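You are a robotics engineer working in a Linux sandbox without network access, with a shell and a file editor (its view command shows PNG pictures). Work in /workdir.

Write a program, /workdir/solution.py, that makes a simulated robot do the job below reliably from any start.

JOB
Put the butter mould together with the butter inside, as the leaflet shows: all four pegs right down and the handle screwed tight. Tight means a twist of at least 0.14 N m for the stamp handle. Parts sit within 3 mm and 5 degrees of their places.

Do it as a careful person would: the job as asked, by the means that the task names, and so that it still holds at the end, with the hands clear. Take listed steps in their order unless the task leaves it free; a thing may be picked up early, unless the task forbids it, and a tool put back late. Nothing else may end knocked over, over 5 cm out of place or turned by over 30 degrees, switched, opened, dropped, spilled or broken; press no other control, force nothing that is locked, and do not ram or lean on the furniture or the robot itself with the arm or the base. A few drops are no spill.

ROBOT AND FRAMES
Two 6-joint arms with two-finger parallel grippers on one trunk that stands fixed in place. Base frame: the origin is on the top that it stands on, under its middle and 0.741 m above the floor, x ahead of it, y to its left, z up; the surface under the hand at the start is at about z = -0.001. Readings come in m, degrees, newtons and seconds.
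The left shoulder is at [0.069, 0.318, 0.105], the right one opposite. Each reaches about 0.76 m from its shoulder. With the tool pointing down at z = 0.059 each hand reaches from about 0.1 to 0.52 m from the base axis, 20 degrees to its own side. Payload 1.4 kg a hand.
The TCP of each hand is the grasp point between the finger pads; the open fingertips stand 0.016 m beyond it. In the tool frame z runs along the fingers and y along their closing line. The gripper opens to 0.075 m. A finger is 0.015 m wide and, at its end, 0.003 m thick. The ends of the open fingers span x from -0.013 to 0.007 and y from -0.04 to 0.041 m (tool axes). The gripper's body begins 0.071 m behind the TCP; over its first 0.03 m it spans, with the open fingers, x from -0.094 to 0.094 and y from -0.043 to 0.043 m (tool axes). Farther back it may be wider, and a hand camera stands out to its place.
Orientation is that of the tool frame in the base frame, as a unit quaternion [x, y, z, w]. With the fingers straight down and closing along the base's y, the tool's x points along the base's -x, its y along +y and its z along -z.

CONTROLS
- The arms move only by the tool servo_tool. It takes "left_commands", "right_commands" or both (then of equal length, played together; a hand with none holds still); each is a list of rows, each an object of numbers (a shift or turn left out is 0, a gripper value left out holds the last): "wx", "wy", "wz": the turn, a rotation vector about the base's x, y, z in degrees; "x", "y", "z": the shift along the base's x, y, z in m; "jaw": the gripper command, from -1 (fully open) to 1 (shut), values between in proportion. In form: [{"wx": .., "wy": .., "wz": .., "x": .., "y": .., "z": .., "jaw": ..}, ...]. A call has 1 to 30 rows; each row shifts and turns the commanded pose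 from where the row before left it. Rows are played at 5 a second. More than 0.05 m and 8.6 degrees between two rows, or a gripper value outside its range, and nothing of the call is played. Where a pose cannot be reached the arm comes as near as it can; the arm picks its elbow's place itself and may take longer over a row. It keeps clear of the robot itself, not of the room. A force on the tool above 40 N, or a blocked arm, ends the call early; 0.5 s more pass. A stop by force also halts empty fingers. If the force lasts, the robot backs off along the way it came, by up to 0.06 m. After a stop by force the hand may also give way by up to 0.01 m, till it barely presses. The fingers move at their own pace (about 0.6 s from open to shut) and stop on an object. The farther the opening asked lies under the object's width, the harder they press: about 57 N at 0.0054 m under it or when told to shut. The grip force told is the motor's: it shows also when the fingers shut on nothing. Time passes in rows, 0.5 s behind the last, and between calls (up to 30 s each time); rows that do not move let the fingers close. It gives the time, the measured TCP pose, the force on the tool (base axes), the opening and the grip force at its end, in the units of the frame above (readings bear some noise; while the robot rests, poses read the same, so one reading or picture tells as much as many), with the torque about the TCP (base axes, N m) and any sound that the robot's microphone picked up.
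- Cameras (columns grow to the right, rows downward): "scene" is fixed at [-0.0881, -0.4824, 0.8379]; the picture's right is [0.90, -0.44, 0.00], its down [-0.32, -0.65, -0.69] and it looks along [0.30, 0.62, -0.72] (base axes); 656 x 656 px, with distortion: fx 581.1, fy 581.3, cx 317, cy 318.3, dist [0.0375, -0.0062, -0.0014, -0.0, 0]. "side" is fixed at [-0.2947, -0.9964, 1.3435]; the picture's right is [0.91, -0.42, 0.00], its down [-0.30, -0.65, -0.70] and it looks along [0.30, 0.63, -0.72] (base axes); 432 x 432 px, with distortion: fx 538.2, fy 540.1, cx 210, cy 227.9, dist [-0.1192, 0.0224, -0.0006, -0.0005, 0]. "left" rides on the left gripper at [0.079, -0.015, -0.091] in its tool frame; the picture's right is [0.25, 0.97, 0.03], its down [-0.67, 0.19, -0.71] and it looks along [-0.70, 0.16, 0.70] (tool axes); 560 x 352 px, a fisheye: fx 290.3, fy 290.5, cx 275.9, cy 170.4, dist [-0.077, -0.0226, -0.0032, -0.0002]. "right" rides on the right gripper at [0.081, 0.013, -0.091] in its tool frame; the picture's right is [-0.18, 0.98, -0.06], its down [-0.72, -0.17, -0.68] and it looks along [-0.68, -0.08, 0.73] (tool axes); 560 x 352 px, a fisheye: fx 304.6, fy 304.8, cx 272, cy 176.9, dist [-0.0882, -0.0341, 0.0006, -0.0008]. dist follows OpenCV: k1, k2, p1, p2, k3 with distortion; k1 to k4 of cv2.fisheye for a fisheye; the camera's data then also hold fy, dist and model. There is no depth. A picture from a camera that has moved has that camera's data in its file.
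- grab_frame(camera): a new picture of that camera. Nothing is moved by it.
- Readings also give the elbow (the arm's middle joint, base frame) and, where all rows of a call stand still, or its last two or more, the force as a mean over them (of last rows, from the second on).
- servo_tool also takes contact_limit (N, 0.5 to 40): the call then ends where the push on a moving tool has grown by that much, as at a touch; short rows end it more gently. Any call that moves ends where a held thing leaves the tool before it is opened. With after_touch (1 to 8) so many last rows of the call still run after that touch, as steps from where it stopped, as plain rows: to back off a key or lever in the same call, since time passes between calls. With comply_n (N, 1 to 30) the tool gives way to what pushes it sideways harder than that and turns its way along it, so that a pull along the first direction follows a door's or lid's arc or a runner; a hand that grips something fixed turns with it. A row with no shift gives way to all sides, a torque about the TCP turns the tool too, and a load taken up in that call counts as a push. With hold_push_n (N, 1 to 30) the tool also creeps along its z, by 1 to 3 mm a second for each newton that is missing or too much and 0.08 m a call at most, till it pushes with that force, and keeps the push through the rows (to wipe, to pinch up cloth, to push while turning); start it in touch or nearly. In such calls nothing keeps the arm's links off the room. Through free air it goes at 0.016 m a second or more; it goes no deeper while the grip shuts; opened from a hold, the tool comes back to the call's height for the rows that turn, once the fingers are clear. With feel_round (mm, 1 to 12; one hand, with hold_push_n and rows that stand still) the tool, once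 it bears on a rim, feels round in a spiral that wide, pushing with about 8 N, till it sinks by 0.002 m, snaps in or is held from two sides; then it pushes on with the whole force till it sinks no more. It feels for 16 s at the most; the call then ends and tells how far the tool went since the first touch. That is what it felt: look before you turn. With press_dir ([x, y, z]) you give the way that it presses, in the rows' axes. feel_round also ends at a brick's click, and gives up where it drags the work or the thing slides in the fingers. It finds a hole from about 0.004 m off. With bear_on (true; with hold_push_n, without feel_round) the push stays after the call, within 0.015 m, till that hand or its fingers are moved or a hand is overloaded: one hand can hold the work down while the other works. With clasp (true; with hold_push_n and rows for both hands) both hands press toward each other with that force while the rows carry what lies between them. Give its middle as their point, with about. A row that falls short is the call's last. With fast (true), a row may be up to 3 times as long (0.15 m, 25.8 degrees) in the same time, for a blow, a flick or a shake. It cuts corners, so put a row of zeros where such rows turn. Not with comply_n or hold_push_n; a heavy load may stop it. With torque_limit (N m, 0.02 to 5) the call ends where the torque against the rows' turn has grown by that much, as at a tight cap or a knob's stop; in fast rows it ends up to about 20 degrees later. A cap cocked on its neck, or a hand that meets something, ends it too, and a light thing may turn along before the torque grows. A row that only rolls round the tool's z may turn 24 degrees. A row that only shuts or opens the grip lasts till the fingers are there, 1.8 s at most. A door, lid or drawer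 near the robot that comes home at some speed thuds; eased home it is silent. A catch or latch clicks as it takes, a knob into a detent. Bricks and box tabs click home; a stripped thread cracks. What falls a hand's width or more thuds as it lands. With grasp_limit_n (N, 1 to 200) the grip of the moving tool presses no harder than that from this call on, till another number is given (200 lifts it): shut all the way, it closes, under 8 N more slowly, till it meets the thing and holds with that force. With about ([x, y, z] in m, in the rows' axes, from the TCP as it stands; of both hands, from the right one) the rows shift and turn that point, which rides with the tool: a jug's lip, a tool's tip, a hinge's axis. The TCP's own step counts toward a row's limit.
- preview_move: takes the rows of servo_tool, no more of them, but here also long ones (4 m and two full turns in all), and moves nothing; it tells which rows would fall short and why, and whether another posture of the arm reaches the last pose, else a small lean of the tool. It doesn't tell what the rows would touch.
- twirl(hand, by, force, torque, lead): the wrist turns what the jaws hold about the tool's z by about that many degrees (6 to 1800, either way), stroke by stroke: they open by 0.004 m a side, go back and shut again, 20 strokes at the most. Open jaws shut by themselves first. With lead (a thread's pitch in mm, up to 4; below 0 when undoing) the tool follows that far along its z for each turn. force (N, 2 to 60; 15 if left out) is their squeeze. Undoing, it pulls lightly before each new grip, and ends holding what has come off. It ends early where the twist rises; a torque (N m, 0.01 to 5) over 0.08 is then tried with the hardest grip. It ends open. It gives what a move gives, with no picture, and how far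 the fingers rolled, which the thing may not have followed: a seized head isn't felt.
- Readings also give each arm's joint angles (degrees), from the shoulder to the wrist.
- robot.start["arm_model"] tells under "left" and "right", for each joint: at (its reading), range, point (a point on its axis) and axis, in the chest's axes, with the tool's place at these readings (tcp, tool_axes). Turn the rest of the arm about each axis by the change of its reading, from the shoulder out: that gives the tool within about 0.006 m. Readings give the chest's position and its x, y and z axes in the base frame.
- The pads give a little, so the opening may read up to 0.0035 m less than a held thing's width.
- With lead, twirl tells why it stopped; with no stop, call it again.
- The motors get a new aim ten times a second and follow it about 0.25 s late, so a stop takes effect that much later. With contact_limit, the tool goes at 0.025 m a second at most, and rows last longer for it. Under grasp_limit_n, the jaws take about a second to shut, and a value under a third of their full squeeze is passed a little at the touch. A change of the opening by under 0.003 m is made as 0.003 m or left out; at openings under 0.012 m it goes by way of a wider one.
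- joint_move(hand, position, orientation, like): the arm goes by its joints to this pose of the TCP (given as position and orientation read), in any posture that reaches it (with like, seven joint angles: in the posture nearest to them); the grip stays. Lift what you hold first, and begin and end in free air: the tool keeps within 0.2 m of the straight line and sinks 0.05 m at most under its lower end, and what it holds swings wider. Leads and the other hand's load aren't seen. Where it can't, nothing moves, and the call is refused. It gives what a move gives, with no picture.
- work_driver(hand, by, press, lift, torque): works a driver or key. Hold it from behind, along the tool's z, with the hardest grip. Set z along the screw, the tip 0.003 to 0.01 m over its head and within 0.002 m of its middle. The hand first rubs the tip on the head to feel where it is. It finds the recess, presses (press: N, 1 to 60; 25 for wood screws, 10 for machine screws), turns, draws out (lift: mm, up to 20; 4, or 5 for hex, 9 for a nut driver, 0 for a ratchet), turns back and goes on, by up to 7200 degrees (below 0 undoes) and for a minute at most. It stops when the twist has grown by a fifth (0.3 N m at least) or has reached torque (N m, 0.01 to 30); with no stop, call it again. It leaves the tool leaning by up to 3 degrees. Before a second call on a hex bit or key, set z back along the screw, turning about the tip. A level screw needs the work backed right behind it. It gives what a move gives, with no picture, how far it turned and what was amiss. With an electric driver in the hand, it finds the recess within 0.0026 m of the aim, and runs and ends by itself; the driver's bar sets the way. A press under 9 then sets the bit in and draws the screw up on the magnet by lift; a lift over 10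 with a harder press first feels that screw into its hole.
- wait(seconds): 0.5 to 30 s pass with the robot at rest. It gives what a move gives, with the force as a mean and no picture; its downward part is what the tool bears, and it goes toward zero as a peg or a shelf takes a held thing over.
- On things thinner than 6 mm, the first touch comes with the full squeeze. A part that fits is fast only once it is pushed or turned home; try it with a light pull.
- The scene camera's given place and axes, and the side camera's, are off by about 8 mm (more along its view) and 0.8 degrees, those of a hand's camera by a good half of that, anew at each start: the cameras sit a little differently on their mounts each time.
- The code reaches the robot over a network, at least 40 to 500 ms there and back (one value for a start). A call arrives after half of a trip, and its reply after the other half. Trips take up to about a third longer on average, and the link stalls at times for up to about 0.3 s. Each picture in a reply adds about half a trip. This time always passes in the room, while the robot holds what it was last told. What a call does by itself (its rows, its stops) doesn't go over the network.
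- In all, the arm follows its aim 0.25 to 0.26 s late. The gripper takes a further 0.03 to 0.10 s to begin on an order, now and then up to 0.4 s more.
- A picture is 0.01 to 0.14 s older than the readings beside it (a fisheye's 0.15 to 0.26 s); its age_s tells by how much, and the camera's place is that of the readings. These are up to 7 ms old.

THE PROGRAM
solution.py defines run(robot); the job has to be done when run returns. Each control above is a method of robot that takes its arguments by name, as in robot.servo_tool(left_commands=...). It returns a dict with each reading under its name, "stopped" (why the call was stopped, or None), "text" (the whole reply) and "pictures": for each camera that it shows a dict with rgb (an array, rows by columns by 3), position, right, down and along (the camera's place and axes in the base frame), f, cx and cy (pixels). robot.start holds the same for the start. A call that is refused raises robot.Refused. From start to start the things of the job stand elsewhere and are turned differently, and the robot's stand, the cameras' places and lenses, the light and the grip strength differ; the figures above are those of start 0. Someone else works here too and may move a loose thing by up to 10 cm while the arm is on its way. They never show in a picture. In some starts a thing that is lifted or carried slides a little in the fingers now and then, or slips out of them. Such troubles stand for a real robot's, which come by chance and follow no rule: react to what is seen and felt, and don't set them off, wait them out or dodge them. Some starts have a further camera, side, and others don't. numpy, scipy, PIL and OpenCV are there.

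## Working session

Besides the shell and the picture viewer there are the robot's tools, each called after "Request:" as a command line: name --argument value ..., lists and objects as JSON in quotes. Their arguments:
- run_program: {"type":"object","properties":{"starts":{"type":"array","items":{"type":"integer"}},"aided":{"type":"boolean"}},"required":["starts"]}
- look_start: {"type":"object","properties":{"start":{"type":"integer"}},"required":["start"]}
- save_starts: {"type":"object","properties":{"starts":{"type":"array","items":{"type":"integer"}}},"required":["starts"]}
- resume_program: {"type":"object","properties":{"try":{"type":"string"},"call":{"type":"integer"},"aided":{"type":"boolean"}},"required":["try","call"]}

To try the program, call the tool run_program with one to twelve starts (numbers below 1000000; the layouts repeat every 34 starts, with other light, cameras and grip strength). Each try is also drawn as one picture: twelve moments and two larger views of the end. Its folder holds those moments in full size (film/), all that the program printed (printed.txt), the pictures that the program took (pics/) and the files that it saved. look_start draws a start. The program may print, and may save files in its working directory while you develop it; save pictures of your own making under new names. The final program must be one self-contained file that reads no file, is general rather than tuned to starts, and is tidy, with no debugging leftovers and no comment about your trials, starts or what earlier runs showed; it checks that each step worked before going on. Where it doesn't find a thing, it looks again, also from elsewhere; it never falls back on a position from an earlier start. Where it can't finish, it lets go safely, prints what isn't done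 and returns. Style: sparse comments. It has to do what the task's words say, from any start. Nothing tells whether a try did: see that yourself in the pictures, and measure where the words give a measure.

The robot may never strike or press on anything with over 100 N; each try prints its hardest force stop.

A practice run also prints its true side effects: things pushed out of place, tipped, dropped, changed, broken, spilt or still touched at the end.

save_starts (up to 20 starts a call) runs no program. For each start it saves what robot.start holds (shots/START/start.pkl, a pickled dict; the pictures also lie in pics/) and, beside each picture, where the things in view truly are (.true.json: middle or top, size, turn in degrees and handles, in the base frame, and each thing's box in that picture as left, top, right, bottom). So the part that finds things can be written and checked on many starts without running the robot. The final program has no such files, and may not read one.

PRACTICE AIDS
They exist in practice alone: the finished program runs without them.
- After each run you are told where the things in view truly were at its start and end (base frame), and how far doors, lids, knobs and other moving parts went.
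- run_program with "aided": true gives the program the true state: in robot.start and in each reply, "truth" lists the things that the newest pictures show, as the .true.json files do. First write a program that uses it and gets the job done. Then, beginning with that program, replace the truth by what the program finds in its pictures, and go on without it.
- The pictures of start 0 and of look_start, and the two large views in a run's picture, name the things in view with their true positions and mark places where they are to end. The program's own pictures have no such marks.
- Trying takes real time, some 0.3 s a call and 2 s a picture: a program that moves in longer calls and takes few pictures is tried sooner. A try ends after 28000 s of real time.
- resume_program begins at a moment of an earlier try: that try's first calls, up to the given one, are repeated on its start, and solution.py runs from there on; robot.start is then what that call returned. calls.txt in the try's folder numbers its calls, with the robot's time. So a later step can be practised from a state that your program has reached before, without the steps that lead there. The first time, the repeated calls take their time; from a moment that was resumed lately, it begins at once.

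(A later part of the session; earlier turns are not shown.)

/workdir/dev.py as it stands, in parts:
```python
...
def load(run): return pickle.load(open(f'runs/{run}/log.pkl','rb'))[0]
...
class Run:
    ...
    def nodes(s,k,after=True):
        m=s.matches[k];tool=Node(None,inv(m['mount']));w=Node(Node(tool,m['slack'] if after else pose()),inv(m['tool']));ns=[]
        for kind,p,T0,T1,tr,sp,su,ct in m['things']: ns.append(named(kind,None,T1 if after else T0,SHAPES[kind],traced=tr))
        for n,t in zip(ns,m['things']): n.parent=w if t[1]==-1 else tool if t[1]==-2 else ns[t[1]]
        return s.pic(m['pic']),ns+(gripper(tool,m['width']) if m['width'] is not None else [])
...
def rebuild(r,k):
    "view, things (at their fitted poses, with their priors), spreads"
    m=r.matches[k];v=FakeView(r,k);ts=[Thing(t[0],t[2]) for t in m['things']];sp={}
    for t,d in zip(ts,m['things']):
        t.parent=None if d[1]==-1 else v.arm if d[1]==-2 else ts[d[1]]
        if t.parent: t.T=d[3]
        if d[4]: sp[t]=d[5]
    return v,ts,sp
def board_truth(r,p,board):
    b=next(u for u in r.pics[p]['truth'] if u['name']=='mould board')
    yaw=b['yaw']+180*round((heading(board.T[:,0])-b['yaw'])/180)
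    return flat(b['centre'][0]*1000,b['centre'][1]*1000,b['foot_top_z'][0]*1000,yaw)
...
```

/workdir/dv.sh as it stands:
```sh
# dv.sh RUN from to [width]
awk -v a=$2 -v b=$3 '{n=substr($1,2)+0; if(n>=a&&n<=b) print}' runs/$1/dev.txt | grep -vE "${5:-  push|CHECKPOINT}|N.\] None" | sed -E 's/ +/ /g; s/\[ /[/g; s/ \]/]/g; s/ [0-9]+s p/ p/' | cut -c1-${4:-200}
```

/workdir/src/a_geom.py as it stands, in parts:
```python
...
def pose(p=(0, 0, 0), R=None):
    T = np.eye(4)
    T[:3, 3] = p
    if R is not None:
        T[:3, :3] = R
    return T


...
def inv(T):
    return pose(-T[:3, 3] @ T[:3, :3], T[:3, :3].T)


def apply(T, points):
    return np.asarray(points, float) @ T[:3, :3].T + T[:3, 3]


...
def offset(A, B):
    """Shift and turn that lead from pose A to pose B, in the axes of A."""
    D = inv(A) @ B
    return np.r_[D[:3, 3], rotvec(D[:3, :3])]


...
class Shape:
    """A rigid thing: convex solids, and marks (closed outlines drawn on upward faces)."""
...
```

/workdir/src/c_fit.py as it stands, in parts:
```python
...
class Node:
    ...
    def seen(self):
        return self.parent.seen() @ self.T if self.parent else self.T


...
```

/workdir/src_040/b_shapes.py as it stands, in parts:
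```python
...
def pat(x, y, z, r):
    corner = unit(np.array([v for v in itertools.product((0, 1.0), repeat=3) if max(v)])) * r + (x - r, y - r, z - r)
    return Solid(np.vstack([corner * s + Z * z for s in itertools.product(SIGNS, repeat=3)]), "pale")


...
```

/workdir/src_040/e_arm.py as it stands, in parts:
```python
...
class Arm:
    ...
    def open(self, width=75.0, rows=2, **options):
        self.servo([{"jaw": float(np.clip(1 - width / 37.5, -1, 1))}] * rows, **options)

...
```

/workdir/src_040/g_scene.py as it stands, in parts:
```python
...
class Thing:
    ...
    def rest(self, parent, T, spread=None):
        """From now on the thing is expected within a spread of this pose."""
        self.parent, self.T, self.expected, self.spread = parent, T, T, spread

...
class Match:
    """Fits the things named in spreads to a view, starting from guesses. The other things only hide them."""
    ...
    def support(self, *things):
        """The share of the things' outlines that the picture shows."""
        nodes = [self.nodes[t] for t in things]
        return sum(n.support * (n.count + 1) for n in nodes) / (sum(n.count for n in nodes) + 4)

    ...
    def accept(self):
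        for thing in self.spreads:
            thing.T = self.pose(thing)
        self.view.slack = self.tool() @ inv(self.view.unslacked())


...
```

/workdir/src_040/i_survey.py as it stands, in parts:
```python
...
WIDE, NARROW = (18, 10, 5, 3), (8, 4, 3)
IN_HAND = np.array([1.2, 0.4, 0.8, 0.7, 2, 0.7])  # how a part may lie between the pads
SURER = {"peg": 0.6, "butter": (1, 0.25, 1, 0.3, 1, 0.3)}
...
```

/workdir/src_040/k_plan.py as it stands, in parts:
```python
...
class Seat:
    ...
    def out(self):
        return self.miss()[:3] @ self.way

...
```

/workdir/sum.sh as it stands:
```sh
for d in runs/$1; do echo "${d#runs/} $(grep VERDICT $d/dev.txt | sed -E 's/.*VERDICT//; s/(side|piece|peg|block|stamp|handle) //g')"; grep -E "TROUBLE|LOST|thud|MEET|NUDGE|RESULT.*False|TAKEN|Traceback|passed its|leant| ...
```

View /workdir/pics/sheet.png

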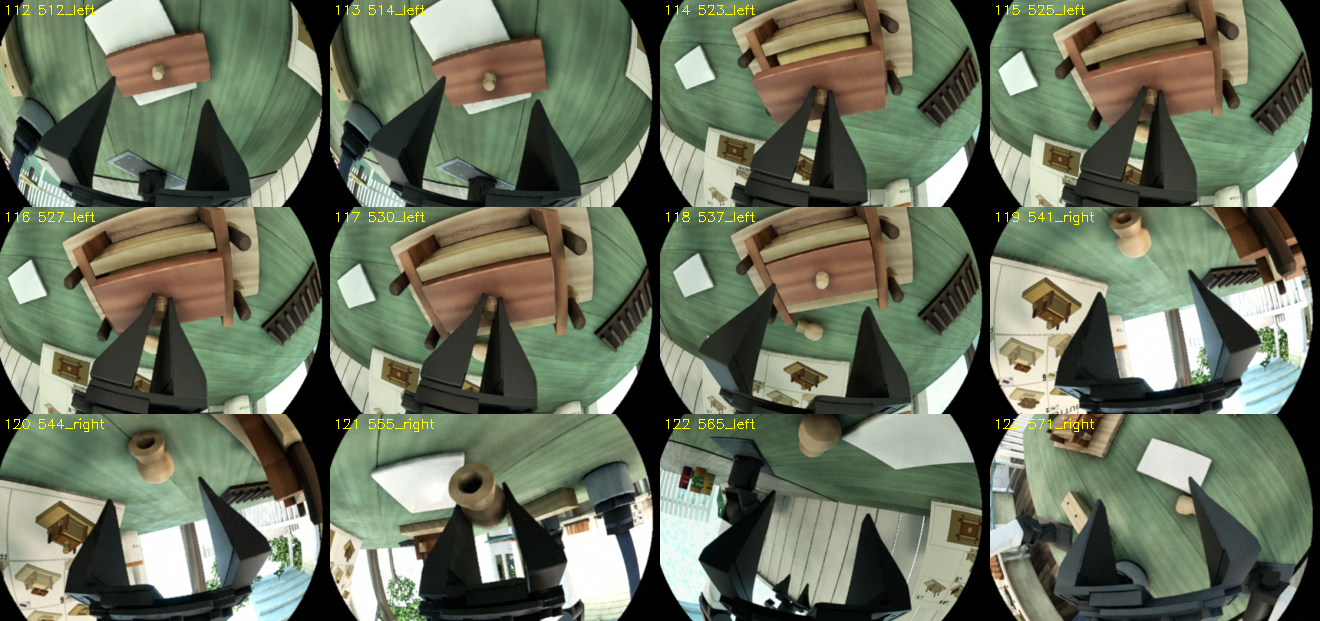

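Request:
run_program --starts '[1035,367,368,369,370,371,372,373]' --aided true

```text
start 1035: the program ran to its end; ended at 1708 s after 749 calls; force stops 0; side effects: none; picture: runs/043_start1035/film.png
truly, at the start (base frame, m): mould board middle [0.397, 0.208, 0.014], turned -105.0 degrees; long side middle [0.622, 0.407, 0.041], turned 27.0 degrees; long side middle [0.645, 0.361, 0.041], turned 27.0 degrees; end piece middle [0.575, 0.5, 0.041], turned 27.0 degrees; end piece middle [0.598, 0.453, 0.041], turned 27.0 degrees; peg middle [0.164, 0.181, 0.039], turned -26.0 degrees; peg middle [0.135, 0.145, 0.039], turned 50.0 degrees; peg middle [0.107, 0.109, 0.039], turned 20.0 degrees; peg middle [0.078, 0.073, 0.039], turned -130.0 degrees; butter block middle [0.42, -0.067, 0.021], turned -112.0 degrees; butter stamp middle [0.278, -0.093, 0.023], turned 153.0 degrees; stamp handle middle [0.516, 0.103, 0.014], turned 143.0 degrees; butter tile middle [0.273, -0.071, 0.003], turned -109.0 degrees; leaflet middle [0.627, -0.108, 0.131], turned -128.0 degrees; slotted holder middle [0.61, 0.43, 0.01], turned -153.0 degrees; peg holder middle [0.121, 0.127, 0.017], turned -128.0 degrees
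truly, at the end (base frame, m): mould board middle [0.397, 0.209, 0.014], turned -105.0 degrees; long side middle [0.432, 0.2, 0.051], turned -106.0 degrees; long side middle [0.362, 0.22, 0.051], turned 74.0 degrees; end piece middle [0.38, 0.149, 0.051], turned -16.0 degrees; end piece middle [0.414, 0.269, 0.051], turned -16.0 degrees; peg middle [0.383, 0.293, 0.067], turned -3.0 degrees; peg middle [0.452, 0.273, 0.067], turned -16.0 degrees; peg middle [0.411, 0.127, 0.067], turned 162.0 degrees; peg middle [0.341, 0.147, 0.067], turned 20.0 degrees; butter block middle [0.397, 0.21, 0.051], turned -105.0 degrees; butter stamp middle [0.396, 0.209, 0.089], turned 75.0 degrees; stamp handle middle [0.396, 0.209, 0.114], turned 62.0 degrees
The mould is together and the handle is tight.

start 367: the program ran to its end; ended at 1488 s after 683 calls; force stops 0; side effects: none; picture: runs/043_start367/film.png
truly, at the start (base frame, m): mould board middle [0.283, -0.109, 0.006], turned -121.0 degrees; long side middle [0.353, 0.175, 0.033], turned 62.0 degrees; long side middle [0.399, 0.15, 0.033], turned 62.0 degrees; end piece middle [0.262, 0.225, 0.033], turned 62.0 degrees; end piece middle [0.308, 0.2, 0.033], turned -117.0 degrees; peg middle [0.171, -0.328, 0.031], turned 117.0 degrees; peg middle [0.189, -0.37, 0.031], turned 70.0 degrees; peg middle [0.207, -0.413, 0.031], turned -139.0 degrees; peg middle [0.224, -0.455, 0.031], turned 170.0 degrees; butter block middle [0.506, -0.437, 0.013], turned 100.0 degrees; butter stamp middle [0.466, -0.203, 0.007], turned 90.0 degrees; stamp handle middle [0.484, -0.042, 0.007], turned -2.0 degrees; slotted holder middle [0.331, 0.187, 0.002], turned -118.0 degrees; peg holder middle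 [0.198, -0.392, 0.009], turned -67.0 degrees; butter tile middle [0.394, -0.347, -0.005], turned -63.0 degrees; stoneware jar middle [0.731, 0.374, 0.052], turned -124.0 degrees
truly, at the end (base frame, m): mould board middle [0.284, -0.109, 0.006], turned -121.0 degrees; long side middle [0.314, -0.129, 0.043], turned 59.0 degrees; long side middle [0.252, -0.091, 0.043], turned 59.0 degrees; end piece middle [0.316, -0.057, 0.043], turned 149.0 degrees; end piece middle [0.252, -0.163, 0.043], turned -31.0 degrees; peg middle [0.213, -0.156, 0.059], turned -116.0 degrees; peg middle [0.353, -0.063, 0.059], turned 106.0 degrees; peg middle [0.275, -0.194, 0.059], turned 44.0 degrees; peg middle [0.291, -0.026, 0.059], turned -93.0 degrees; butter block middle [0.282, -0.111, 0.043], turned -121.0 degrees; butter stamp middle [0.284, -0.11, 0.081], turned -121.0 degrees; stamp handle middle [0.284, -0.11, 0.107], turned 133.0 degrees; peg holder middle [0.198, -0.392, 0.009], turned -67.0 degrees; butter tile middle [0.394, -0.347, -0.005], turned -63.0 degrees
The mould is together and the handle is tight.

start 368: the program ran to its end; ended at 1375 s after 671 calls; force stops 0; side effects: none; picture: runs/043_start368/film.png
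truly, at the start (base frame, m): mould board middle [0.292, 0.214, 0.006], turned -96.0 degrees; long side middle [0.298, 0.459, 0.033], turned 106.0 degrees; long side middle [0.348, 0.473, 0.033], turned 106.0 degrees; end piece middle [0.198, 0.43, 0.033], turned 106.0 degrees; end piece middle [0.248, 0.445, 0.033], turned 106.0 degrees; peg middle [0.189, 0.009, 0.031], turned -15.0 degrees; peg middle [0.2, -0.036, 0.031], turned -83.0 degrees; peg middle [0.211, -0.08, 0.031], turned -99.0 degrees; peg middle [0.222, -0.125, 0.031], turned 126.0 degrees; butter block middle [0.426, -0.109, 0.013], turned 67.0 degrees; butter stamp middle [0.447, 0.12, 0.007], turned 86.0 degrees; stamp handle middle [0.427, 0.393, 0.007], turned -20.0 degrees; slotted holder middle [0.273, 0.452, 0.002], turned -74.0 degrees; butter tile middle [0.331, -0.073, -0.005], turned -96.0 degrees; peg holder middle [0.206, -0.058, 0.009], turned -76.0 degrees
truly, at the end (base frame, m): mould board middle [0.292, 0.214, 0.006], turned -96.0 degrees; long side middle [0.328, 0.21, 0.043], turned 84.0 degrees; long side middle [0.256, 0.219, 0.043], turned 84.0 degrees; end piece middle [0.298, 0.276, 0.043], turned -6.0 degrees; end piece middle [0.285, 0.152, 0.043], turned -7.0 degrees; peg middle [0.248, 0.143, 0.059], turned 66.0 degrees; peg middle [0.264, 0.294, 0.059], turned -166.0 degrees; peg middle [0.336, 0.286, 0.059], turned 154.0 degrees; peg middle [0.32, 0.134, 0.059], turned 158.0 degrees; butter block middle [0.292, 0.215, 0.043], turned 85.0 degrees; butter stamp middle [0.291, 0.214, 0.081], turned 84.0 degrees; stamp handle middle [0.291, 0.214, 0.107], turned -140.0 degrees; slotted holder middle [0.275, 0.453, 0.002], turned -74.0 degrees; apple cider bottle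 middle [0.227, -0.821, 0.066], turned -96.0 degrees
The mould is together and the handle is tight.

start 369: the program ran to its end; ended at 1387 s after 652 calls; force stops 0; side effects: none; picture: runs/043_start369/film.png
truly, at the start (base frame, m): mould board middle [0.283, 0.444, 0.009], turned 113.0 degrees; long side middle [0.605, 0.341, 0.036], turned -129.0 degrees; long side middle [0.646, 0.309, 0.036], turned 52.0 degrees; end piece middle [0.522, 0.404, 0.036], turned 52.0 degrees; end piece middle [0.564, 0.372, 0.036], turned 52.0 degrees; peg middle [0.193, 0.187, 0.034], turned 131.0 degrees; peg middle [0.157, 0.157, 0.034], turned -148.0 degrees; peg middle [0.122, 0.127, 0.034], turned 104.0 degrees; peg middle [0.087, 0.098, 0.034], turned -178.0 degrees; butter block middle [0.357, -0.009, 0.016], turned -76.0 degrees; butter stamp middle [0.371, 0.137, 0.01], turned 143.0 degrees; stamp handle middle [0.475, 0.177, 0.009], turned -23.0 degrees; leaflet middle [0.64, -0.015, 0.126], turned -138.0 degrees; butter tile middle [0.234, 0.081, -0.002], turned -136.0 degrees
truly, at the end (base frame, m): mould board middle [0.283, 0.444, 0.009], turned 113.0 degrees; long side middle [0.249, 0.431, 0.046], turned -68.0 degrees; long side middle [0.316, 0.459, 0.046], turned 112.0 degrees; end piece middle [0.259, 0.502, 0.046], turned 23.0 degrees; end piece middle [0.306, 0.387, 0.046], turned 22.0 degrees; peg middle [0.221, 0.501, 0.062], turned 22.0 degrees; peg middle [0.278, 0.361, 0.062], turned -77.0 degrees; peg middle [0.287, 0.529, 0.062], turned -4.0 degrees; peg middle [0.345, 0.389, 0.062], turned 10.0 degrees; butter block middle [0.283, 0.444, 0.046], turned -67.0 degrees; butter stamp middle [0.282, 0.444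, 0.084], turned -67.0 degrees; stamp handle middle [0.282, 0.444, 0.109], turned -81.0 degrees
The mould is together and the handle is tight.

start 370: the program ran to its end; ended at 1706 s after 684 calls; force stops 0; side effects: none; picture: runs/043_start370/film.png
truly, at the start (base frame, m): mould board middle [0.365, -0.2, 0.005], turned -45.0 degrees; long side middle [0.251, 0.061, 0.032], turned 89.0 degrees; long side middle [0.303, 0.061, 0.032], turned 89.0 degrees; end piece middle [0.147, 0.062, 0.032], turned 89.0 degrees; end piece middle [0.199, 0.062, 0.032], turned 89.0 degrees; peg middle [0.43, -0.401, 0.03], turned 94.0 degrees; peg middle [0.473, -0.419, 0.03], turned -160.0 degrees; peg middle [0.515, -0.437, 0.03], turned 123.0 degrees; peg middle [0.557, -0.454, 0.03], turned -76.0 degrees; butter block middle [0.536, -0.62, 0.012], turned -118.0 degrees; butter stamp middle [0.536, -0.136, 0.006], turned -68.0 degrees; stamp handle middle [0.476, -0.004, 0.006], turned 83.0 degrees; lid middle [0.317, 0.394, 0.116], turned -7.0 degrees; stoneware jar middle [0.317, 0.394, 0.051], turned -7.0 degrees; peg holder middle [0.494, -0.428, 0.008], turned -23.0 degrees; slotted holder middle [0.225, 0.062, 0.001], turned -91.0 degrees
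truly, at the end (base frame, m): mould board middle [0.365, -0.2, 0.005], turned -45.0 degrees; long side middle [0.34, -0.227, 0.042], turned -45.0 degrees; long side middle [0.392, -0.175, 0.042], turned -45.0 degrees; end piece middle [0.409, -0.245, 0.042], turned 45.0 degrees; end piece middle [0.322, -0.158, 0.042], turned 45.0 degrees; peg middle [0.445, -0.23, 0.058], turned -60.0 degrees; peg middle [0.394, -0.281, 0.058], turned 60.0 degrees; peg middle [0.338, -0.122, 0.058], turned -20.0 degrees; peg middle [0.287, -0.174, 0.058], turned -65.0 degrees; butter block middle [0.365, -0.2, 0.042], turned -45.0 degrees; butter stamp middle [0.366, -0.202, 0.08], turned -44.0 degrees; stamp handle middle [0.366, -0.202, 0.106], turned 119.0 degrees; lid middle [0.317, 0.394, 0.116], turned -7.0 degrees; stoneware jar middle [0.317, 0.394, 0.051], turned -7.0 degrees; peg holder middle [0.494, -0.428, 0.008], turned -23.0 degrees
The mould is together and the handle is tight.

start 371: the program ran to its end; ended at 1498 s after 651 calls; force stops 0; side effects: none; picture: runs/043_start371/film.png
truly, at the start (base frame, m): mould board middle [0.226, -0.17, 0.006], turned -69.0 degrees; long side middle [0.343, 0.157, 0.033], turned 116.0 degrees; long side middle [0.39, 0.18, 0.033], turned 116.0 degrees; end piece middle [0.25, 0.111, 0.033], turned 116.0 degrees; end piece middle [0.297, 0.134, 0.033], turned 116.0 degrees; peg middle [0.215, -0.373, 0.031], turned -45.0 degrees; peg middle [0.201, -0.417, 0.031], turned -23.0 degrees; peg middle [0.187, -0.46, 0.031], turned -164.0 degrees; peg middle [0.172, -0.504, 0.031], turned 0.0 degrees; butter block middle [0.465, -0.267, 0.013], turned -59.0 degrees; butter stamp middle [0.479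, -0.448, 0.015], turned -133.0 degrees; stamp handle middle [0.455, -0.098, 0.007], turned 52.0 degrees; butter tile middle [0.452, -0.434, -0.005], turned -11.0 degrees; slotted holder middle [0.32, 0.145, 0.002], turned -64.0 degrees; peg holder middle [0.194, -0.439, 0.009], turned -108.0 degrees; lid middle [0.695, 0.279, 0.117], turned -87.0 degrees
truly, at the end (base frame, m): mould board middle [0.226, -0.17, 0.006], turned -69.0 degrees; long side middle [0.261, -0.159, 0.043], turned 110.0 degrees; long side middle [0.193, -0.184, 0.043], turned 110.0 degrees; end piece middle [0.248, -0.229, 0.043], turned 20.0 degrees; end piece middle [0.205, -0.113, 0.043], turned 20.0 degrees; peg middle [0.167, -0.113, 0.059], turned 24.0 degrees; peg middle [0.219, -0.255, 0.059], turned -164.0 degrees; peg middle [0.234, -0.088, 0.059], turned -89.0 degrees; peg middle [0.288, -0.23, 0.059], turned -115.0 degrees; butter block middle [0.227, -0.172, 0.043], turned 110.0 degrees; butter stamp middle [0.226, -0.171, 0.081], turned -69.0 degrees; stamp handle middle [0.226, -0.171, 0.107], turned 122.0 degrees; peg holder middle [0.194, -0.439, 0.009], turned -108.0 degrees; butter tile middle [0.452, -0.434, -0.005], turned -11.0 degrees
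The mould is together and the handle is tight.

start 372: the program ran to its end; ended at 1585 s after 656 calls; force stops 0; side effects: none; picture: runs/043_start372/film.png
truly, at the start (base frame, m): mould board middle [0.229, 0.196, 0.007], turned -98.0 degrees; long side middle [0.28, 0.51, 0.034], turned 79.0 degrees; long side middle [0.331, 0.5, 0.034], turned 79.0 degrees; end piece middle [0.178, 0.529, 0.034], turned 79.0 degrees; end piece middle [0.229, 0.519, 0.034], turned 79.0 degrees; peg middle [0.21, 0.001, 0.032], turned -155.0 degrees; peg middle [0.219, -0.044, 0.032], turned -28.0 degrees; peg middle [0.229, -0.089, 0.032], turned -174.0 degrees; peg middle [0.238, -0.134, 0.032], turned 74.0 degrees; butter block middle [0.342, -0.109, 0.022], turned -147.0 degrees; butter stamp middle [0.509, -0.021, 0.008], turned -176.0 degrees; stamp handle middle [0.419, 0.246, 0.008], turned 161.0 degrees; butter tile middle [0.357, -0.053, -0.004], turned -102.0 degrees; slotted holder middle [0.254, 0.514, 0.003], turned -101.0 degrees; peg holder middle [0.224, -0.067, 0.01], turned -78.0 degrees; leaflet middle [0.713, 0.072, 0.124], turned -102.0 degrees
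truly, at the end (base frame, m): mould board middle [0.229, 0.196, 0.007], turned -98.0 degrees; long side middle [0.193, 0.202, 0.044], turned -99.0 degrees; long side middle [0.265, 0.191, 0.044], turned -99.0 degrees; end piece middle [0.239, 0.257, 0.044], turned -8.0 degrees; end piece middle [0.22, 0.135, 0.044], turned -9.0 degrees; peg middle [0.253, 0.116, 0.06], turned -24.0 degrees; peg middle [0.205, 0.277, 0.06], turned 36.0 degrees; peg middle [0.182, 0.127, 0.06], turned -167.0 degrees; peg middle [0.276, 0.266, 0.06], turned -66.0 degrees; butter block middle [0.23, 0.195, 0.044], turned 81.0 degrees; butter stamp middle [0.228, 0.195, 0.082], turned -98.0 degrees; stamp handle middle [0.228, 0.195, 0.107], turned 160.0 degrees; slotted holder middle [0.254, 0.514, 0.003], turned -101.0 degrees; apple cider bottle middle [0.256, -0.788, 0.067], turned -96.0 degrees; cherry cider bottle middle [0.176, -0.881, 0.067], turned -96.0 degrees
The mould is together and the handle is tight.

start 373: the program ran to its end; ended at 1607 s after 723 calls; force stops 0; side effects: none; picture: runs/043_start373/film.png
truly, at the start (base frame, m): mould board middle [0.44, 0.291, 0.006], turned -71.0 degrees; long side middle [0.732, 0.252, 0.033], turned 22.0 degrees; long side middle [0.752, 0.204, 0.033], turned -159.0 degrees; end piece middle [0.692, 0.348, 0.033], turned 22.0 degrees; end piece middle [0.712, 0.3, 0.033], turned 22.0 degrees; peg middle [0.295, 0.232, 0.031], turned -39.0 degrees; peg middle [0.249, 0.227, 0.031], turned -173.0 degrees; peg middle [0.204, 0.223, 0.031], turned 38.0 degrees; peg middle [0.158, 0.219, 0.031], turned -80.0 degrees; butter block middle [0.213, 0.333, 0.013], turned 88.0 degrees; butter stamp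 middle [0.454, 0.078, 0.007], turned 145.0 degrees; stamp handle middle [0.609, 0.04, 0.006], turned 19.0 degrees; leaflet middle [0.499, -0.166, 0.123], turned 172.0 degrees; peg holder middle [0.226, 0.225, 0.009], turned -175.0 degrees; butter tile middle [0.223, 0.11, -0.005], turned -176.0 degrees; slotted holder middle [0.722, 0.276, 0.002], turned -158.0 degrees
truly, at the end (base frame, m): mould board middle [0.44, 0.291, 0.006], turned -71.0 degrees; long side middle [0.475, 0.302, 0.043], turned -71.0 degrees; long side middle [0.405, 0.281, 0.043], turned 109.0 degrees; end piece middle [0.46, 0.232, 0.043], turned 17.0 degrees; end piece middle [0.419, 0.35, 0.043], turned 18.0 degrees; peg middle [0.499, 0.23, 0.059], turned 92.0 degrees; peg middle [0.45, 0.374, 0.059], turned 178.0 degrees; peg middle [0.43, 0.209, 0.059], turned 92.0 degrees; peg middle [0.38, 0.352, 0.059], turned -156.0 degrees; butter block middle [0.44, 0.292, 0.043], turned -71.0 degrees; butter stamp middle [0.44, 0.291, 0.081], turned -70.0 degrees; stamp handle middle [0.44, 0.291, 0.106], turned 153.0 degrees; leaflet middle [0.499, -0.166, 0.123], turned 172.0 degrees; peg holder middle [0.227, 0.225, 0.009], turned -175.0 degrees
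The mould is together and the handle is tight.
```

```bash
cd /workdir && cp final_042.py solution.py; sh sum.sh '043*' 60 500; n=$(grep -m1 "PLAN handle" runs/043_start1035/dev.txt | sed -E 's/\[([0-9]+).*/\1/'); sh dv.sh 043_start1035 $n $((n+110)) 170 | head -50; grep -E "butter|hover" runs/043_start367/dev.txt | sed -E 's/ +/ /g; s/\[ /[/g; s/ \]/]/g' | cut -c1-210 | tail -16
```

```text
043_start1035  0.7/1, 1.6/1, 1.6/1, 1.6/1, 2.4/0, 0.5/0, 2.0/0, 1.8/0, 1.0/0, 1.0/0, 1.4/0
[256] RESULT end piece False 0.82/114 [ 2.3 -0.8 -0.2 -1.2 -;[487] LOST handle;[676] RESULT stamp False 0.81/54 [ 4.5 -0.5 0.2 -0.7 -0.5 -2;[678] RESULT stamp False 0.87/50 [ 3.5 -0.8 -0.2 -1.1 -0.4 -;[680] RESULT stamp False 0.88/55 [ 4.6 -0.9 -0.5 -0.7 -0.8 -;
043_start367  1.8/0, 1.1/0, 0.6/0, 1.8/0, 1.3/0, 1.4/0, 2.0/0, 0.9/0, 2.8/0, 1.0/0, 1.0/0
[148] LOST long side;[172] slide? long side 0.84 -> 0.89 [-0.1 -0.1 -0.7 0. 0.3 -;[465] slide? butter 0.56 -> 0.92 [ 2.2 -0.2 -1.5 0.4 -0.7 0.;
043_start368  0.5/0, 1.3/0, 1.4/0, 1.5/1, 0.5/0, 1.1/0, 0.8/0, 1.1/0, 1.0/1, 1.0/0, 1.0/0
[157] RESULT long side False 0.90/150 [-1. -0.3 2.1 1.2 0.7 ;
043_start369  1.4/1, 1.0/1, 1.9/0, 1.2/1, 2.2/0, 1.2/0, 1.1/0, 1.3/0, 0.0/0, 1.0/0, 1.4/0
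[641] RESULT end piece False 0.83/72 [ 4.7 -0. 0.5 -0.4 -2.6;
043_start370  1.4/0, 1.4/0, 2.1/0, 1.1/0, 2.6/0, 2.2/0, 1.5/0, 2.1/0, 0.0/0, 2.2/1, 2.2/0
[142] slide? long side 0.75 -> 0.80 [-0.4 -0. -0.6 -0.1 0.1 ;[144] slide? long side 0.67 -> 0.74 [ 1. 0.2 -1.3 -0.2 -1.1 ;[408] LOST butter;[448] slide? butter 0.58 -> 0.91 [-2.5 0.5 -1.9 -0.2 0.9 1. ;
043_start371  2.3/1, 1.5/1, 2.1/1, 0.9/1, 2.4/0, 1.3/0, 1.9/0, 2.7/0, 2.2/1, 1.0/0, 1.0/0
[175] LOST end piece;[196] slide? end piece 0.78 -> 0.89 [-1.1 0.2 -7.3 -0.9 -0.4;[438] slide? butter 0.60 -> 0.93 [ 1.6 -0.5 -1.3 0.1 0.2 0.1;
043_start372  1.0/1, 0.4/1, 1.6/0, 0.8/1, 1.8/0, 2.1/0, 0.8/0, 0.3/0, 1.4/1, 1.4/0, 1.7/0
043_start373  1.0/0, 2.0/0, 1.3/2, 1.7/1, 1.5/0, 0.4/0, 1.4/0, 1.6/0, 1.0/0, 0.0/1, 1.0/0
[502] RESULT stamp False 0.89/137 [-0.8 1.4 3.1 1.3 1.3 -0.3;
[469 p114 m880] look 0.92 slack [-0. -0. -0.3 -0.3 -0.1 0.] | stamp 0.91/73 [0.1 -0.4 0.4 -1.2 0.1 0.] | board 0.84/145 [-0.4 0.2 0. -0. -0. -0.2]
[469 p114 m880] RESULT stamp True 0.91/73 [0.5 -1.6 0.4 -1.2 0.1 0.] true [-0.4 -2.2 90.] t0 err [-1. -1. -0.5]
[469 p114 m880] PLAN handle right tilt 120 cost 7.6 [200. -144.9 14.]
[473 p115 m882] look 0.76 slack [0.1 -0. 0.1 0. 0. 0.] | handle 0.76/64 [0.4 -0.5 -0.2 0.5 0.5 -0.1]
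[473 p115 m882] part 0.76/64 err [-0.6 2.1 -1.1]
[475 p116 m883] look 0.75 slack [-0.4 0.4 -0.6 -0. 0. -0.] | handle 0.75/71 [-0.9 0.4 0.1 -0. 0.3 0.1]
[475 p116 m883] part 0.75/71 err [-0.4 1.8 -1.9]
[487 p116 m883] LOST handle
[491 p117 m914] recover handle 0.97 1 [515.1 99.2 15.7] 85 err [0.9 3.8 -0.7]
[493 p118 m1023] recover handle 1.00 2 [514.9 100.1 16.6] 85 err [1.1 2.9 -1.6]
[493 p118 m1023] PLAN handle right tilt 120 cost 7.7 [200. -144.9 14.]
[497 p119 m1025] look 0.72 slack [-0.1 0.1 0.1 -0. -0. -0.] | handle 0.72/64 [0.5 0.7 1.8 -0.7 -0.1 0.1]
[497 p119 m1025] part 0.72/64 err [0.2 1. -1.4]
[499 p120 m1026] look 0.77 slack [0.7 -0.2 0.1 -0. 0.1 -0.] | handle 0.77/73 [0.3 -0.2 -0.6 -0.1 0.3 -0.]
[499 p120 m1026] part 0.77/73 err [0.6 1.5 -0.9]
[507 p120 m1026] gripped 32.4 52.9 [4.1 -0.6 2.8 0.8 0. 0.1]
[510 p121 m1028] look 0.00 slack [0. 0. 0. 0. 0. 0.] | handle 0.76/75 [-1.6 0.3 2. 0.3 0.5 -0.]
[512 p121 m1028] pushed [-0.5 3.9 4.6 0.5 0.8 -0.]
[516 p121 m1028] PLAN handle left tilt -40 cost 2.8 direct
[520 p122 m1030] look 0.84 slack [0.5 -0.5 0.5 0. -0. -0.] | handle 0.84/70 [2.3 7.5 -0.9 0.1 0.8 0.2]
[520 p122 m1030] part 0.84/70 err [4.7 2.1 -3.5]
[522 p123 m1031] look 0.76 slack [-0.4 -0.1 0.4 0.1 -0. 0.] | handle 0.76/72 [0.1 0.2 -0.6 0.2 -0.2 0.1]
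[522 p123 m1031] part 0.76/72 err [4.9 2.7 -3.5]
[533 p123 m1031] gripped 31.7 52.9 [7.1 -3. -0. 0. 1.4 -0.5]
[537 p124 m1033] look 0.93 slack [-0.1 -0.1 0.1 -0.3 -0.3 -0.3] | handle 0.66/57 [0.1 0.4 -1.1 0.7 -1.2 -0.1] | board 0.96/156 [1. -0.5 -0. 0. -0. 0.3]
[539 p125 m1034] look 0.96 slack [0.2 -0.2 0.1 -0. -0.1 -0.] | handle 0.75/55 [-0.6 -0.2 -0.1 -0.4 0.7 -0.1] | board 0.95/126 [-0.1 -0.3 0. 0. -0. 0.]
[541 p126 m1035] look 0.95 slack [0.1 0.1 -0.1 -0. 0.1 -0.] | handle 0.75/55 [0. 0. 0. 0. -0. -0.] | board 0.95/128 [-0. 0.1 0. -0. 0. -0.]
[541 p126 m1035] settled [-0.3 -0.6 7.5 -0.2 0.2 -1.] true [-0.4 -2.2 136.] t4 err [-0. -0.9 2.6]
[544 p126 m1035] settled [0.1 -0. 7.8 -0.6 -0.2 -1.6] [0. 0. 0.]
[546 p127 m1036] look 0.93 slack [-0. 0. -0.2 -0. -0.1 -0.] | handle 0.75/55 [0. 0. 0. 0. -0. 0.] | board 0.93/162 [0.1 0.1 0. 0. -0. 0.]
[546 p127 m1036] pecked [0.2 -0.6 -1.6 1. 0.6 -1.4] [0.1 -0.1 0.] [-2.4, 0.6, 0.2] true [-0.4 -2.2 128.] t5 err [-0.4 -0.7 3.6]
[547 p127 m1036] pushed [0.7 -1.7 -3.3 -0.1 0.2 -0.1]
[552 p128 m1038] look 0.87 slack [-0.3 -0. 0.3 0. 0. 0.] | handle 0.83/49 [-0.5 2.8 0.9 0.1 0. 0.] | board 0.87/143 [0.2 -0.1 -0. -0. 0. -0.2]
[552 p128 m1038] RESULT handle True 0.83/49 [0.2 0.8 0.9 0.1 0. 0.] true [0.5 -1.9 125.] t0 err [-0.6 -2.5 -1.8]
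[552 p128 m1038] STROKE left 35 4
[554 p129 m1040] look 0.91 slack [-0.1 0.1 -0.9 -0.1 0. 0.] | board 0.93/95 [0.8 0.5 0. -0. -0. -0.1]
[558 p130 m1042] look 0.86 slack [0. 0. 0.1 -0.4 -0.4 0.] | board 0.72/78 [-0.7 0.6 -0. 0. -0. 0.3]
[564 p130 m1042] stroke 35 True 0.07 -0.7 [1.1 -0.4 74.1] err [0.6 -0.2 -0.5]
[568 p131 m1044] look 0.88 slack [0. 0. 0.3 -0.1 0. 0.] | board 0.81/74 [0.3 0.1 -0. 0. 0. -0.1]
[572 p131 m1044] stroke 35 True 0.08 -1.2 [0.5 -0.7 74.1] err [0.7 0.1 -0.9]
[576 p132 m1046] look 0.86 slack [-0. -0. 0. -0.1 -0. 0.] | board 0.70/76 [0.7 0. -0. 0. -0. -0.]
[456 984s p108 m1176] look 0.87 slack [0. -0.2 0.2 0.2 0.1 0.] | butter 0.81/112 [-0. -0.1 -0. -0.1 0. -0.] | board 0.80/56 [-0. -0.2 -0. -0. 0. -0.1]
[457 984s p109 m1177] look 0.90 slack [0.1 0.2 -0.1 0. 0. -0.] | butter 0.79/112 [-0.3 0.1 0.3 -0. 0.3 -0.2] | board 0.84/57 [-0.1 0.2 0. -0. 0. 0.1]
[463 992s p110 m1178] look 0.92 slack [0. 0.1 -0.3 0. -0.1 0.] | butter 0.77/111 [-0.1 0.3 0.4 0.2 0.7 -0.4] | board 0.89/72 [-0.1 0.1 0. -0. -0. -0.1]
[465 995s p111 m1179] look 0.91 slack [-0. -0.2 -0.9 0.1 0.1 0.] | butter 0.56/85 [0.1 0. 0. 0. 0. -0.] | board 0.87/42 [-0.1 -0.2 0. -0. 0. -0.1]
[465 995s p111 m1206] slide? butter 0.56 -> 0.92 [2.2 -0.2 -1.5 0.4 -0.7 0.8] TAKEN
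[465 995s p111 m1206] hover [2.2 1.1 29.9 0.9 -0.3 0.9] true [-0.5 0.9 84.] t2 err [-2.6 0.1 2.1]
[471 1003s p112 m1207] look 0.91 slack [0. -0. 0.3 0.1 0. -0.] | butter 0.89/86 [-0.1 -0. -0. 0. 0.1 0.] | board 0.88/45 [0. -0. -0. -0. 0. 0.]
[471 1003s p112 m1207] hover [2.3 -0.2 31.1 0.5 -0.5 0.3] true [-1.4 0.3 85.] t2 err [-3.5 0.7 1.9]
[476 1009s p113 m1208] look 0.92 slack [0.1 0.1 -0.1 0. 0.1 0.] | butter 0.91/84 [0. 0. 0. 0. 0. 0.] | board 0.88/44 [-0.1 0.1 0. -0. 0. -0.1]
[476 1009s p113 m1208] hover [0.9 0.1 33.3 0.5 -0.6 0.3] true [-2.7 0.7 88.] t1 err [-3.5 0.8 2.7]
[476 1009s p113 m1208] hovered [0.9 0.1 33.3 0.5 -0.6 0.3]
[481 1017s p114 m1210] look 0.88 slack [0.1 -0. 1. -0.2 -0.2 0.] | butter 0.83/80 [-1.4 0.2 -0.8 0.4 0.3 -0.8] | board 0.86/111 [0.2 -0.2 -0. 0. -0. 0.3]
[481 1017s p114 m1210] RESULT butter True 0.83/80 [-0.5 0.3 -0.8 0.4 0.3 -0.8] true [-2.7 0.7 52.] t0 err [-2.4 0.5 0.8]
[661 1448s p144 m1262] hover [1.7 -0.3 4.3 -0.9 -2.7 -0.1] true [0. 0. 93.] t0 err [-0.9 0. -1.5]
[665 1453s p145 m1264] hover [-0.2 -0.5 2.2 0. 0.1 0.3] true [-0.9 -0.5 91.] t2 err [-0.7 -0. -1.3]
[665 1453s p145 m1264] hovered [-0.2 -0.5 2.2 0. 0.1 0.3]
```

```bash
cd /workdir && rm -f bcases.pkl && python3 -c "import t96" && python3 - <<'E'
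import pickle
C=pickle.load(open('bcases.pkl','rb'))
ok=lambda seq:sum(all(any(u['name']==n for u in pic['truth'] or []) for n in('butter block','mould board')) for m,pic in seq[:-1])>=2
pickle.dump([c for c in C if ok(c[1])],open('bcases.pkl','wb'))
E
cat > t102.py <<'E'
from t96 import *
S=IN_HAND*SURER['butter'];FROZEN=IN_HAND*(.08,.08,.08,.08,1,.08)
V=[(0,0,0,5.5),(.3,.3,0,5.5),(.5,.5,0,5.5),(.7,.7,0,5.5),(0,.5,0,5.5),(0,0,0,6.3),(0,0,0,7)]
SH=[Shape([pat(51.9-a,26-b,22-c,r)]) for a,b,c,r in V]
def one(c):
    run,seq=c;T=None;out=[]
    for k,(m,pic) in enumerate(seq):
        r=Run.__new__(Run);r.matches=[m];r.pics=[pic]
        v,ts,sp=rebuild(r,0);board=next(t for t in ts if t.kind=='board');b=next(t for t in ts if t.kind=='butter')
        if k<len(seq)-1:
            b.T=b.expected if T is None else T;sp[b]=S
            M=Match(v,ts,sp,m['doubt'],m['reaches']);M.accept();T=b.T;continue
        for b.shape in SH:
            b.rest(b.parent,T);sp[b]=FROZEN;M=Match(v,ts,sp,m['doubt'],NARROW)
            F=Match(v,ts,{b:IN_HAND*(3,1,4,1,3,1)},None,(12,6,3),{b:T})
            try:
                B=board_truth(r,0,board);back=inv(M.nodes[board].seen());n=M.nodes[b]
                e=next(apply(inv(B),np.array(u['centre'])*1000) for u in pic['truth'] if u['name']=='butter block')-apply(back@n.seen(),n.shape.centre)
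            except StopIteration: return None
            s=np.sign(back[0,3]);out.append(np.r_[M.support(b),F.support(b),e*(s,s,1),offset(T,F.pose(b))[:3]*(s,s,1)])
    return run,np.array(out)
with Pool(2) as P: O=[o for o in P.map(one,C) if o and abs(o[1][0,2])<8]
A=np.array([o[1] for o in O]);print(len(A))
for v,a in zip(V,A.swapaxes(0,1)): print(v,'sup',np.percentile(a[:,0],(0,3,10,50)),'<.6:',(a[:,0]<.6).sum(),'err',a[:,2:5].mean(0),a[:,2:5].std(0),'free',a[:,5:].mean(0),a[:,5:].std(0))
for n,a in O:
    if a[2,0]<.66 or abs(a[2,2])>1.8: print(n,a[:,0],a[2,1:])
E
timeout 550 python3 t102.py
```

```text
108
(0, 0, 0, 5.5) sup [0.47 0.55 0.6  0.72] <.6: 10 err [ 0.42 -0.17  0.63] [0.82 0.62 0.64] free [-1.66 -0.2  -0.9 ] [0.81 0.39 0.61]
(0.3, 0.3, 0, 5.5) sup [0.53 0.6  0.65 0.8 ] <.6: 3 err [ 0.38 -0.16  0.6 ] [0.8  0.62 0.64] free [-0.77 -0.2  -0.21] [0.74 0.35 0.55]
(0.5, 0.5, 0, 5.5) sup [0.54 0.58 0.62 0.78] <.6: 5 err [ 0.33 -0.15  0.58] [0.81 0.61 0.64] free [-0.14 -0.14  0.3 ] [0.74 0.33 0.54]
(0.7, 0.7, 0, 5.5) sup [0.43 0.49 0.57 0.72] <.6: 16 err [ 0.29 -0.16  0.58] [0.84 0.6  0.63] free [ 0.5  -0.09  0.82] [0.77 0.32 0.55]
(0, 0.5, 0, 5.5) sup [0.57 0.61 0.65 0.81] <.6: 3 err [ 0.37 -0.15  0.59] [0.81 0.62 0.64] free [-0.47 -0.21  0.08] [0.73 0.37 0.56]
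(0, 0, 0, 6.3) sup [0.49 0.6  0.63 0.76] <.6: 3 err [ 0.44 -0.16  0.59] [0.8  0.61 0.64] free [-1.08 -0.19 -0.23] [0.78 0.37 0.57]
(0, 0, 0, 7) sup [0.44 0.47 0.52 0.68] <.6: 29 err [ 0.49 -0.15  0.59] [0.81 0.61 0.64] free [-0.57 -0.17  0.39] [0.78 0.36 0.56]
022_start17 [0.73 0.74 0.65 0.58 0.71 0.68 0.58] [ 0.95  0.16 -0.37  0.51 -0.55 -0.   -0.1 ]
024_start9 [0.64 0.65 0.63 0.78 0.62 0.63 0.55] [ 0.92  0.58 -0.16  1.18 -0.94 -0.4  -0.1 ]
025_start10 [0.9  0.88 0.71 0.48 0.88 0.9  0.67] [ 0.94  2.09  0.17  1.13  1.56 -0.09  0.68]
025_start11 [0.9  0.86 0.76 0.63 0.84 0.88 0.73] [ 0.93  1.82 -0.92  0.74  1.51 -0.31  0.44]
027_start16 [0.77 0.75 0.6  0.49 0.67 0.65 0.64] [ 0.96  0.51  0.53  0.01 -0.83 -0.49 -0.28]
028_start11 [0.79 0.76 0.58 0.57 0.74 0.73 0.56] [ 0.93  1.7  -0.72 -0.19 -0.5  -0.36 -0.23]
028_start25 [0.47 0.57 0.63 0.63 0.59 0.56 0.61] [ 0.89  1.12 -0.8   0.75 -1.9  -0.6  -1.21]
028_start3 [0.89 0.86 0.69 0.62 0.85 0.86 0.6 ] [ 0.93  1.96  0.22  2.24  1.22 -0.12  0.53]
028_start33 [0.49 0.64 0.66 0.61 0.64 0.64 0.59] [ 0.89 -0.16 -0.75  0.41 -1.09 -0.2  -0.37]
029_start11 [0.69 0.65 0.61 0.72 0.65 0.62 0.46] [ 0.91  0.83  0.24 -0.37 -0.27 -0.44 -0.09]
029_start25 [0.64 0.74 0.73 0.84 0.73 0.73 0.65] [ 0.94 -2.02 -0.57 -0.23 -0.83 -0.45 -0.37]
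029_start27 [0.67 0.71 0.54 0.44 0.7  0.67 0.48] [ 0.89  0.85  0.51 -0.66 -1.68  1.06 -1.08]
029_start29 [0.69 0.7  0.62 0.5  0.7  0.66 0.47] [ 0.94  0.07 -0.83 -0.62 -0.88 -0.62 -0.22]
029_start32 [0.6  0.53 0.62 0.64 0.73 0.49 0.44] [ 0.95 -0.61  0.21  0.82 -0.58 -0.5   0.04]
030_start306 [0.65 0.59 0.64 0.74 0.61 0.62 0.5 ] [ 0.92  1.05 -0.11  0.   -0.58 -0.29  0.02]
030_start308 [0.68 0.69 0.63 0.57 0.68 0.68 0.62] [ 0.91  0.43 -0.5   0.67 -1.63 -0.44 -0.24]
030_start309 [0.84 0.89 0.79 0.86 0.91 0.85 0.78] [ 0.91  2.02 -0.1   1.    1.21  0.03  0.34]
033_start318 [0.49 0.6  0.63 0.72 0.57 0.59 0.53] [ 0.92 -0.09  0.77  0.52 -0.74 -0.3  -0.03]
036_start323 [0.71 0.79 0.65 0.76 0.66 0.69 0.67] [ 0.92  0.76 -0.59 -0.14 -0.82 -0.2  -0.  ]
037_start338 [0.78 0.67 0.58 0.56 0.6  0.72 0.58] [ 0.94 -0.01  0.03 -0.28 -0.98 -0.47 -0.05]
038_start336 [0.62 0.62 0.58 0.73 0.59 0.61 0.52] [ 0.89  0.47  0.3   0.3  -0.59  0.41 -0.01]
039_start349 [0.64 0.61 0.61 0.53 0.62 0.63 0.6 ] [ 0.9   0.19 -0.78 -0.03 -1.92 -0.51 -0.95]
039_start353 [0.75 0.65 0.64 0.61 0.71 0.6  0.67] [ 0.92 -0.08 -0.36 -0.27 -0.57 -0.4  -0.07]
040_start358 [0.7  0.7  0.63 0.64 0.68 0.7  0.53] [ 0.92  0.59  0.24 -0.38 -0.24 -0.19  0.02]
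043_start367 [0.58 0.64 0.65 0.77 0.65 0.65 0.54] [ 0.91  0.71  0.2   0.57 -0.76  0.26 -0.14]
043_start368 [0.62 0.71 0.58 0.55 0.67 0.69 0.49] [ 0.93  0.08  0.2   1.5  -0.72 -0.25 -0.17]
043_start370 [0.63 0.68 0.62 0.56 0.66 0.66 0.53] [ 0.94 -1.38  0.56  0.03 -1.22  0.57 -0.61]
043_start372 [0.7  0.69 0.63 0.63 0.69 0.64 0.51] [ 0.93 -0.24 -0.06 -0.35 -0.87 -0.41 -0.07]
```

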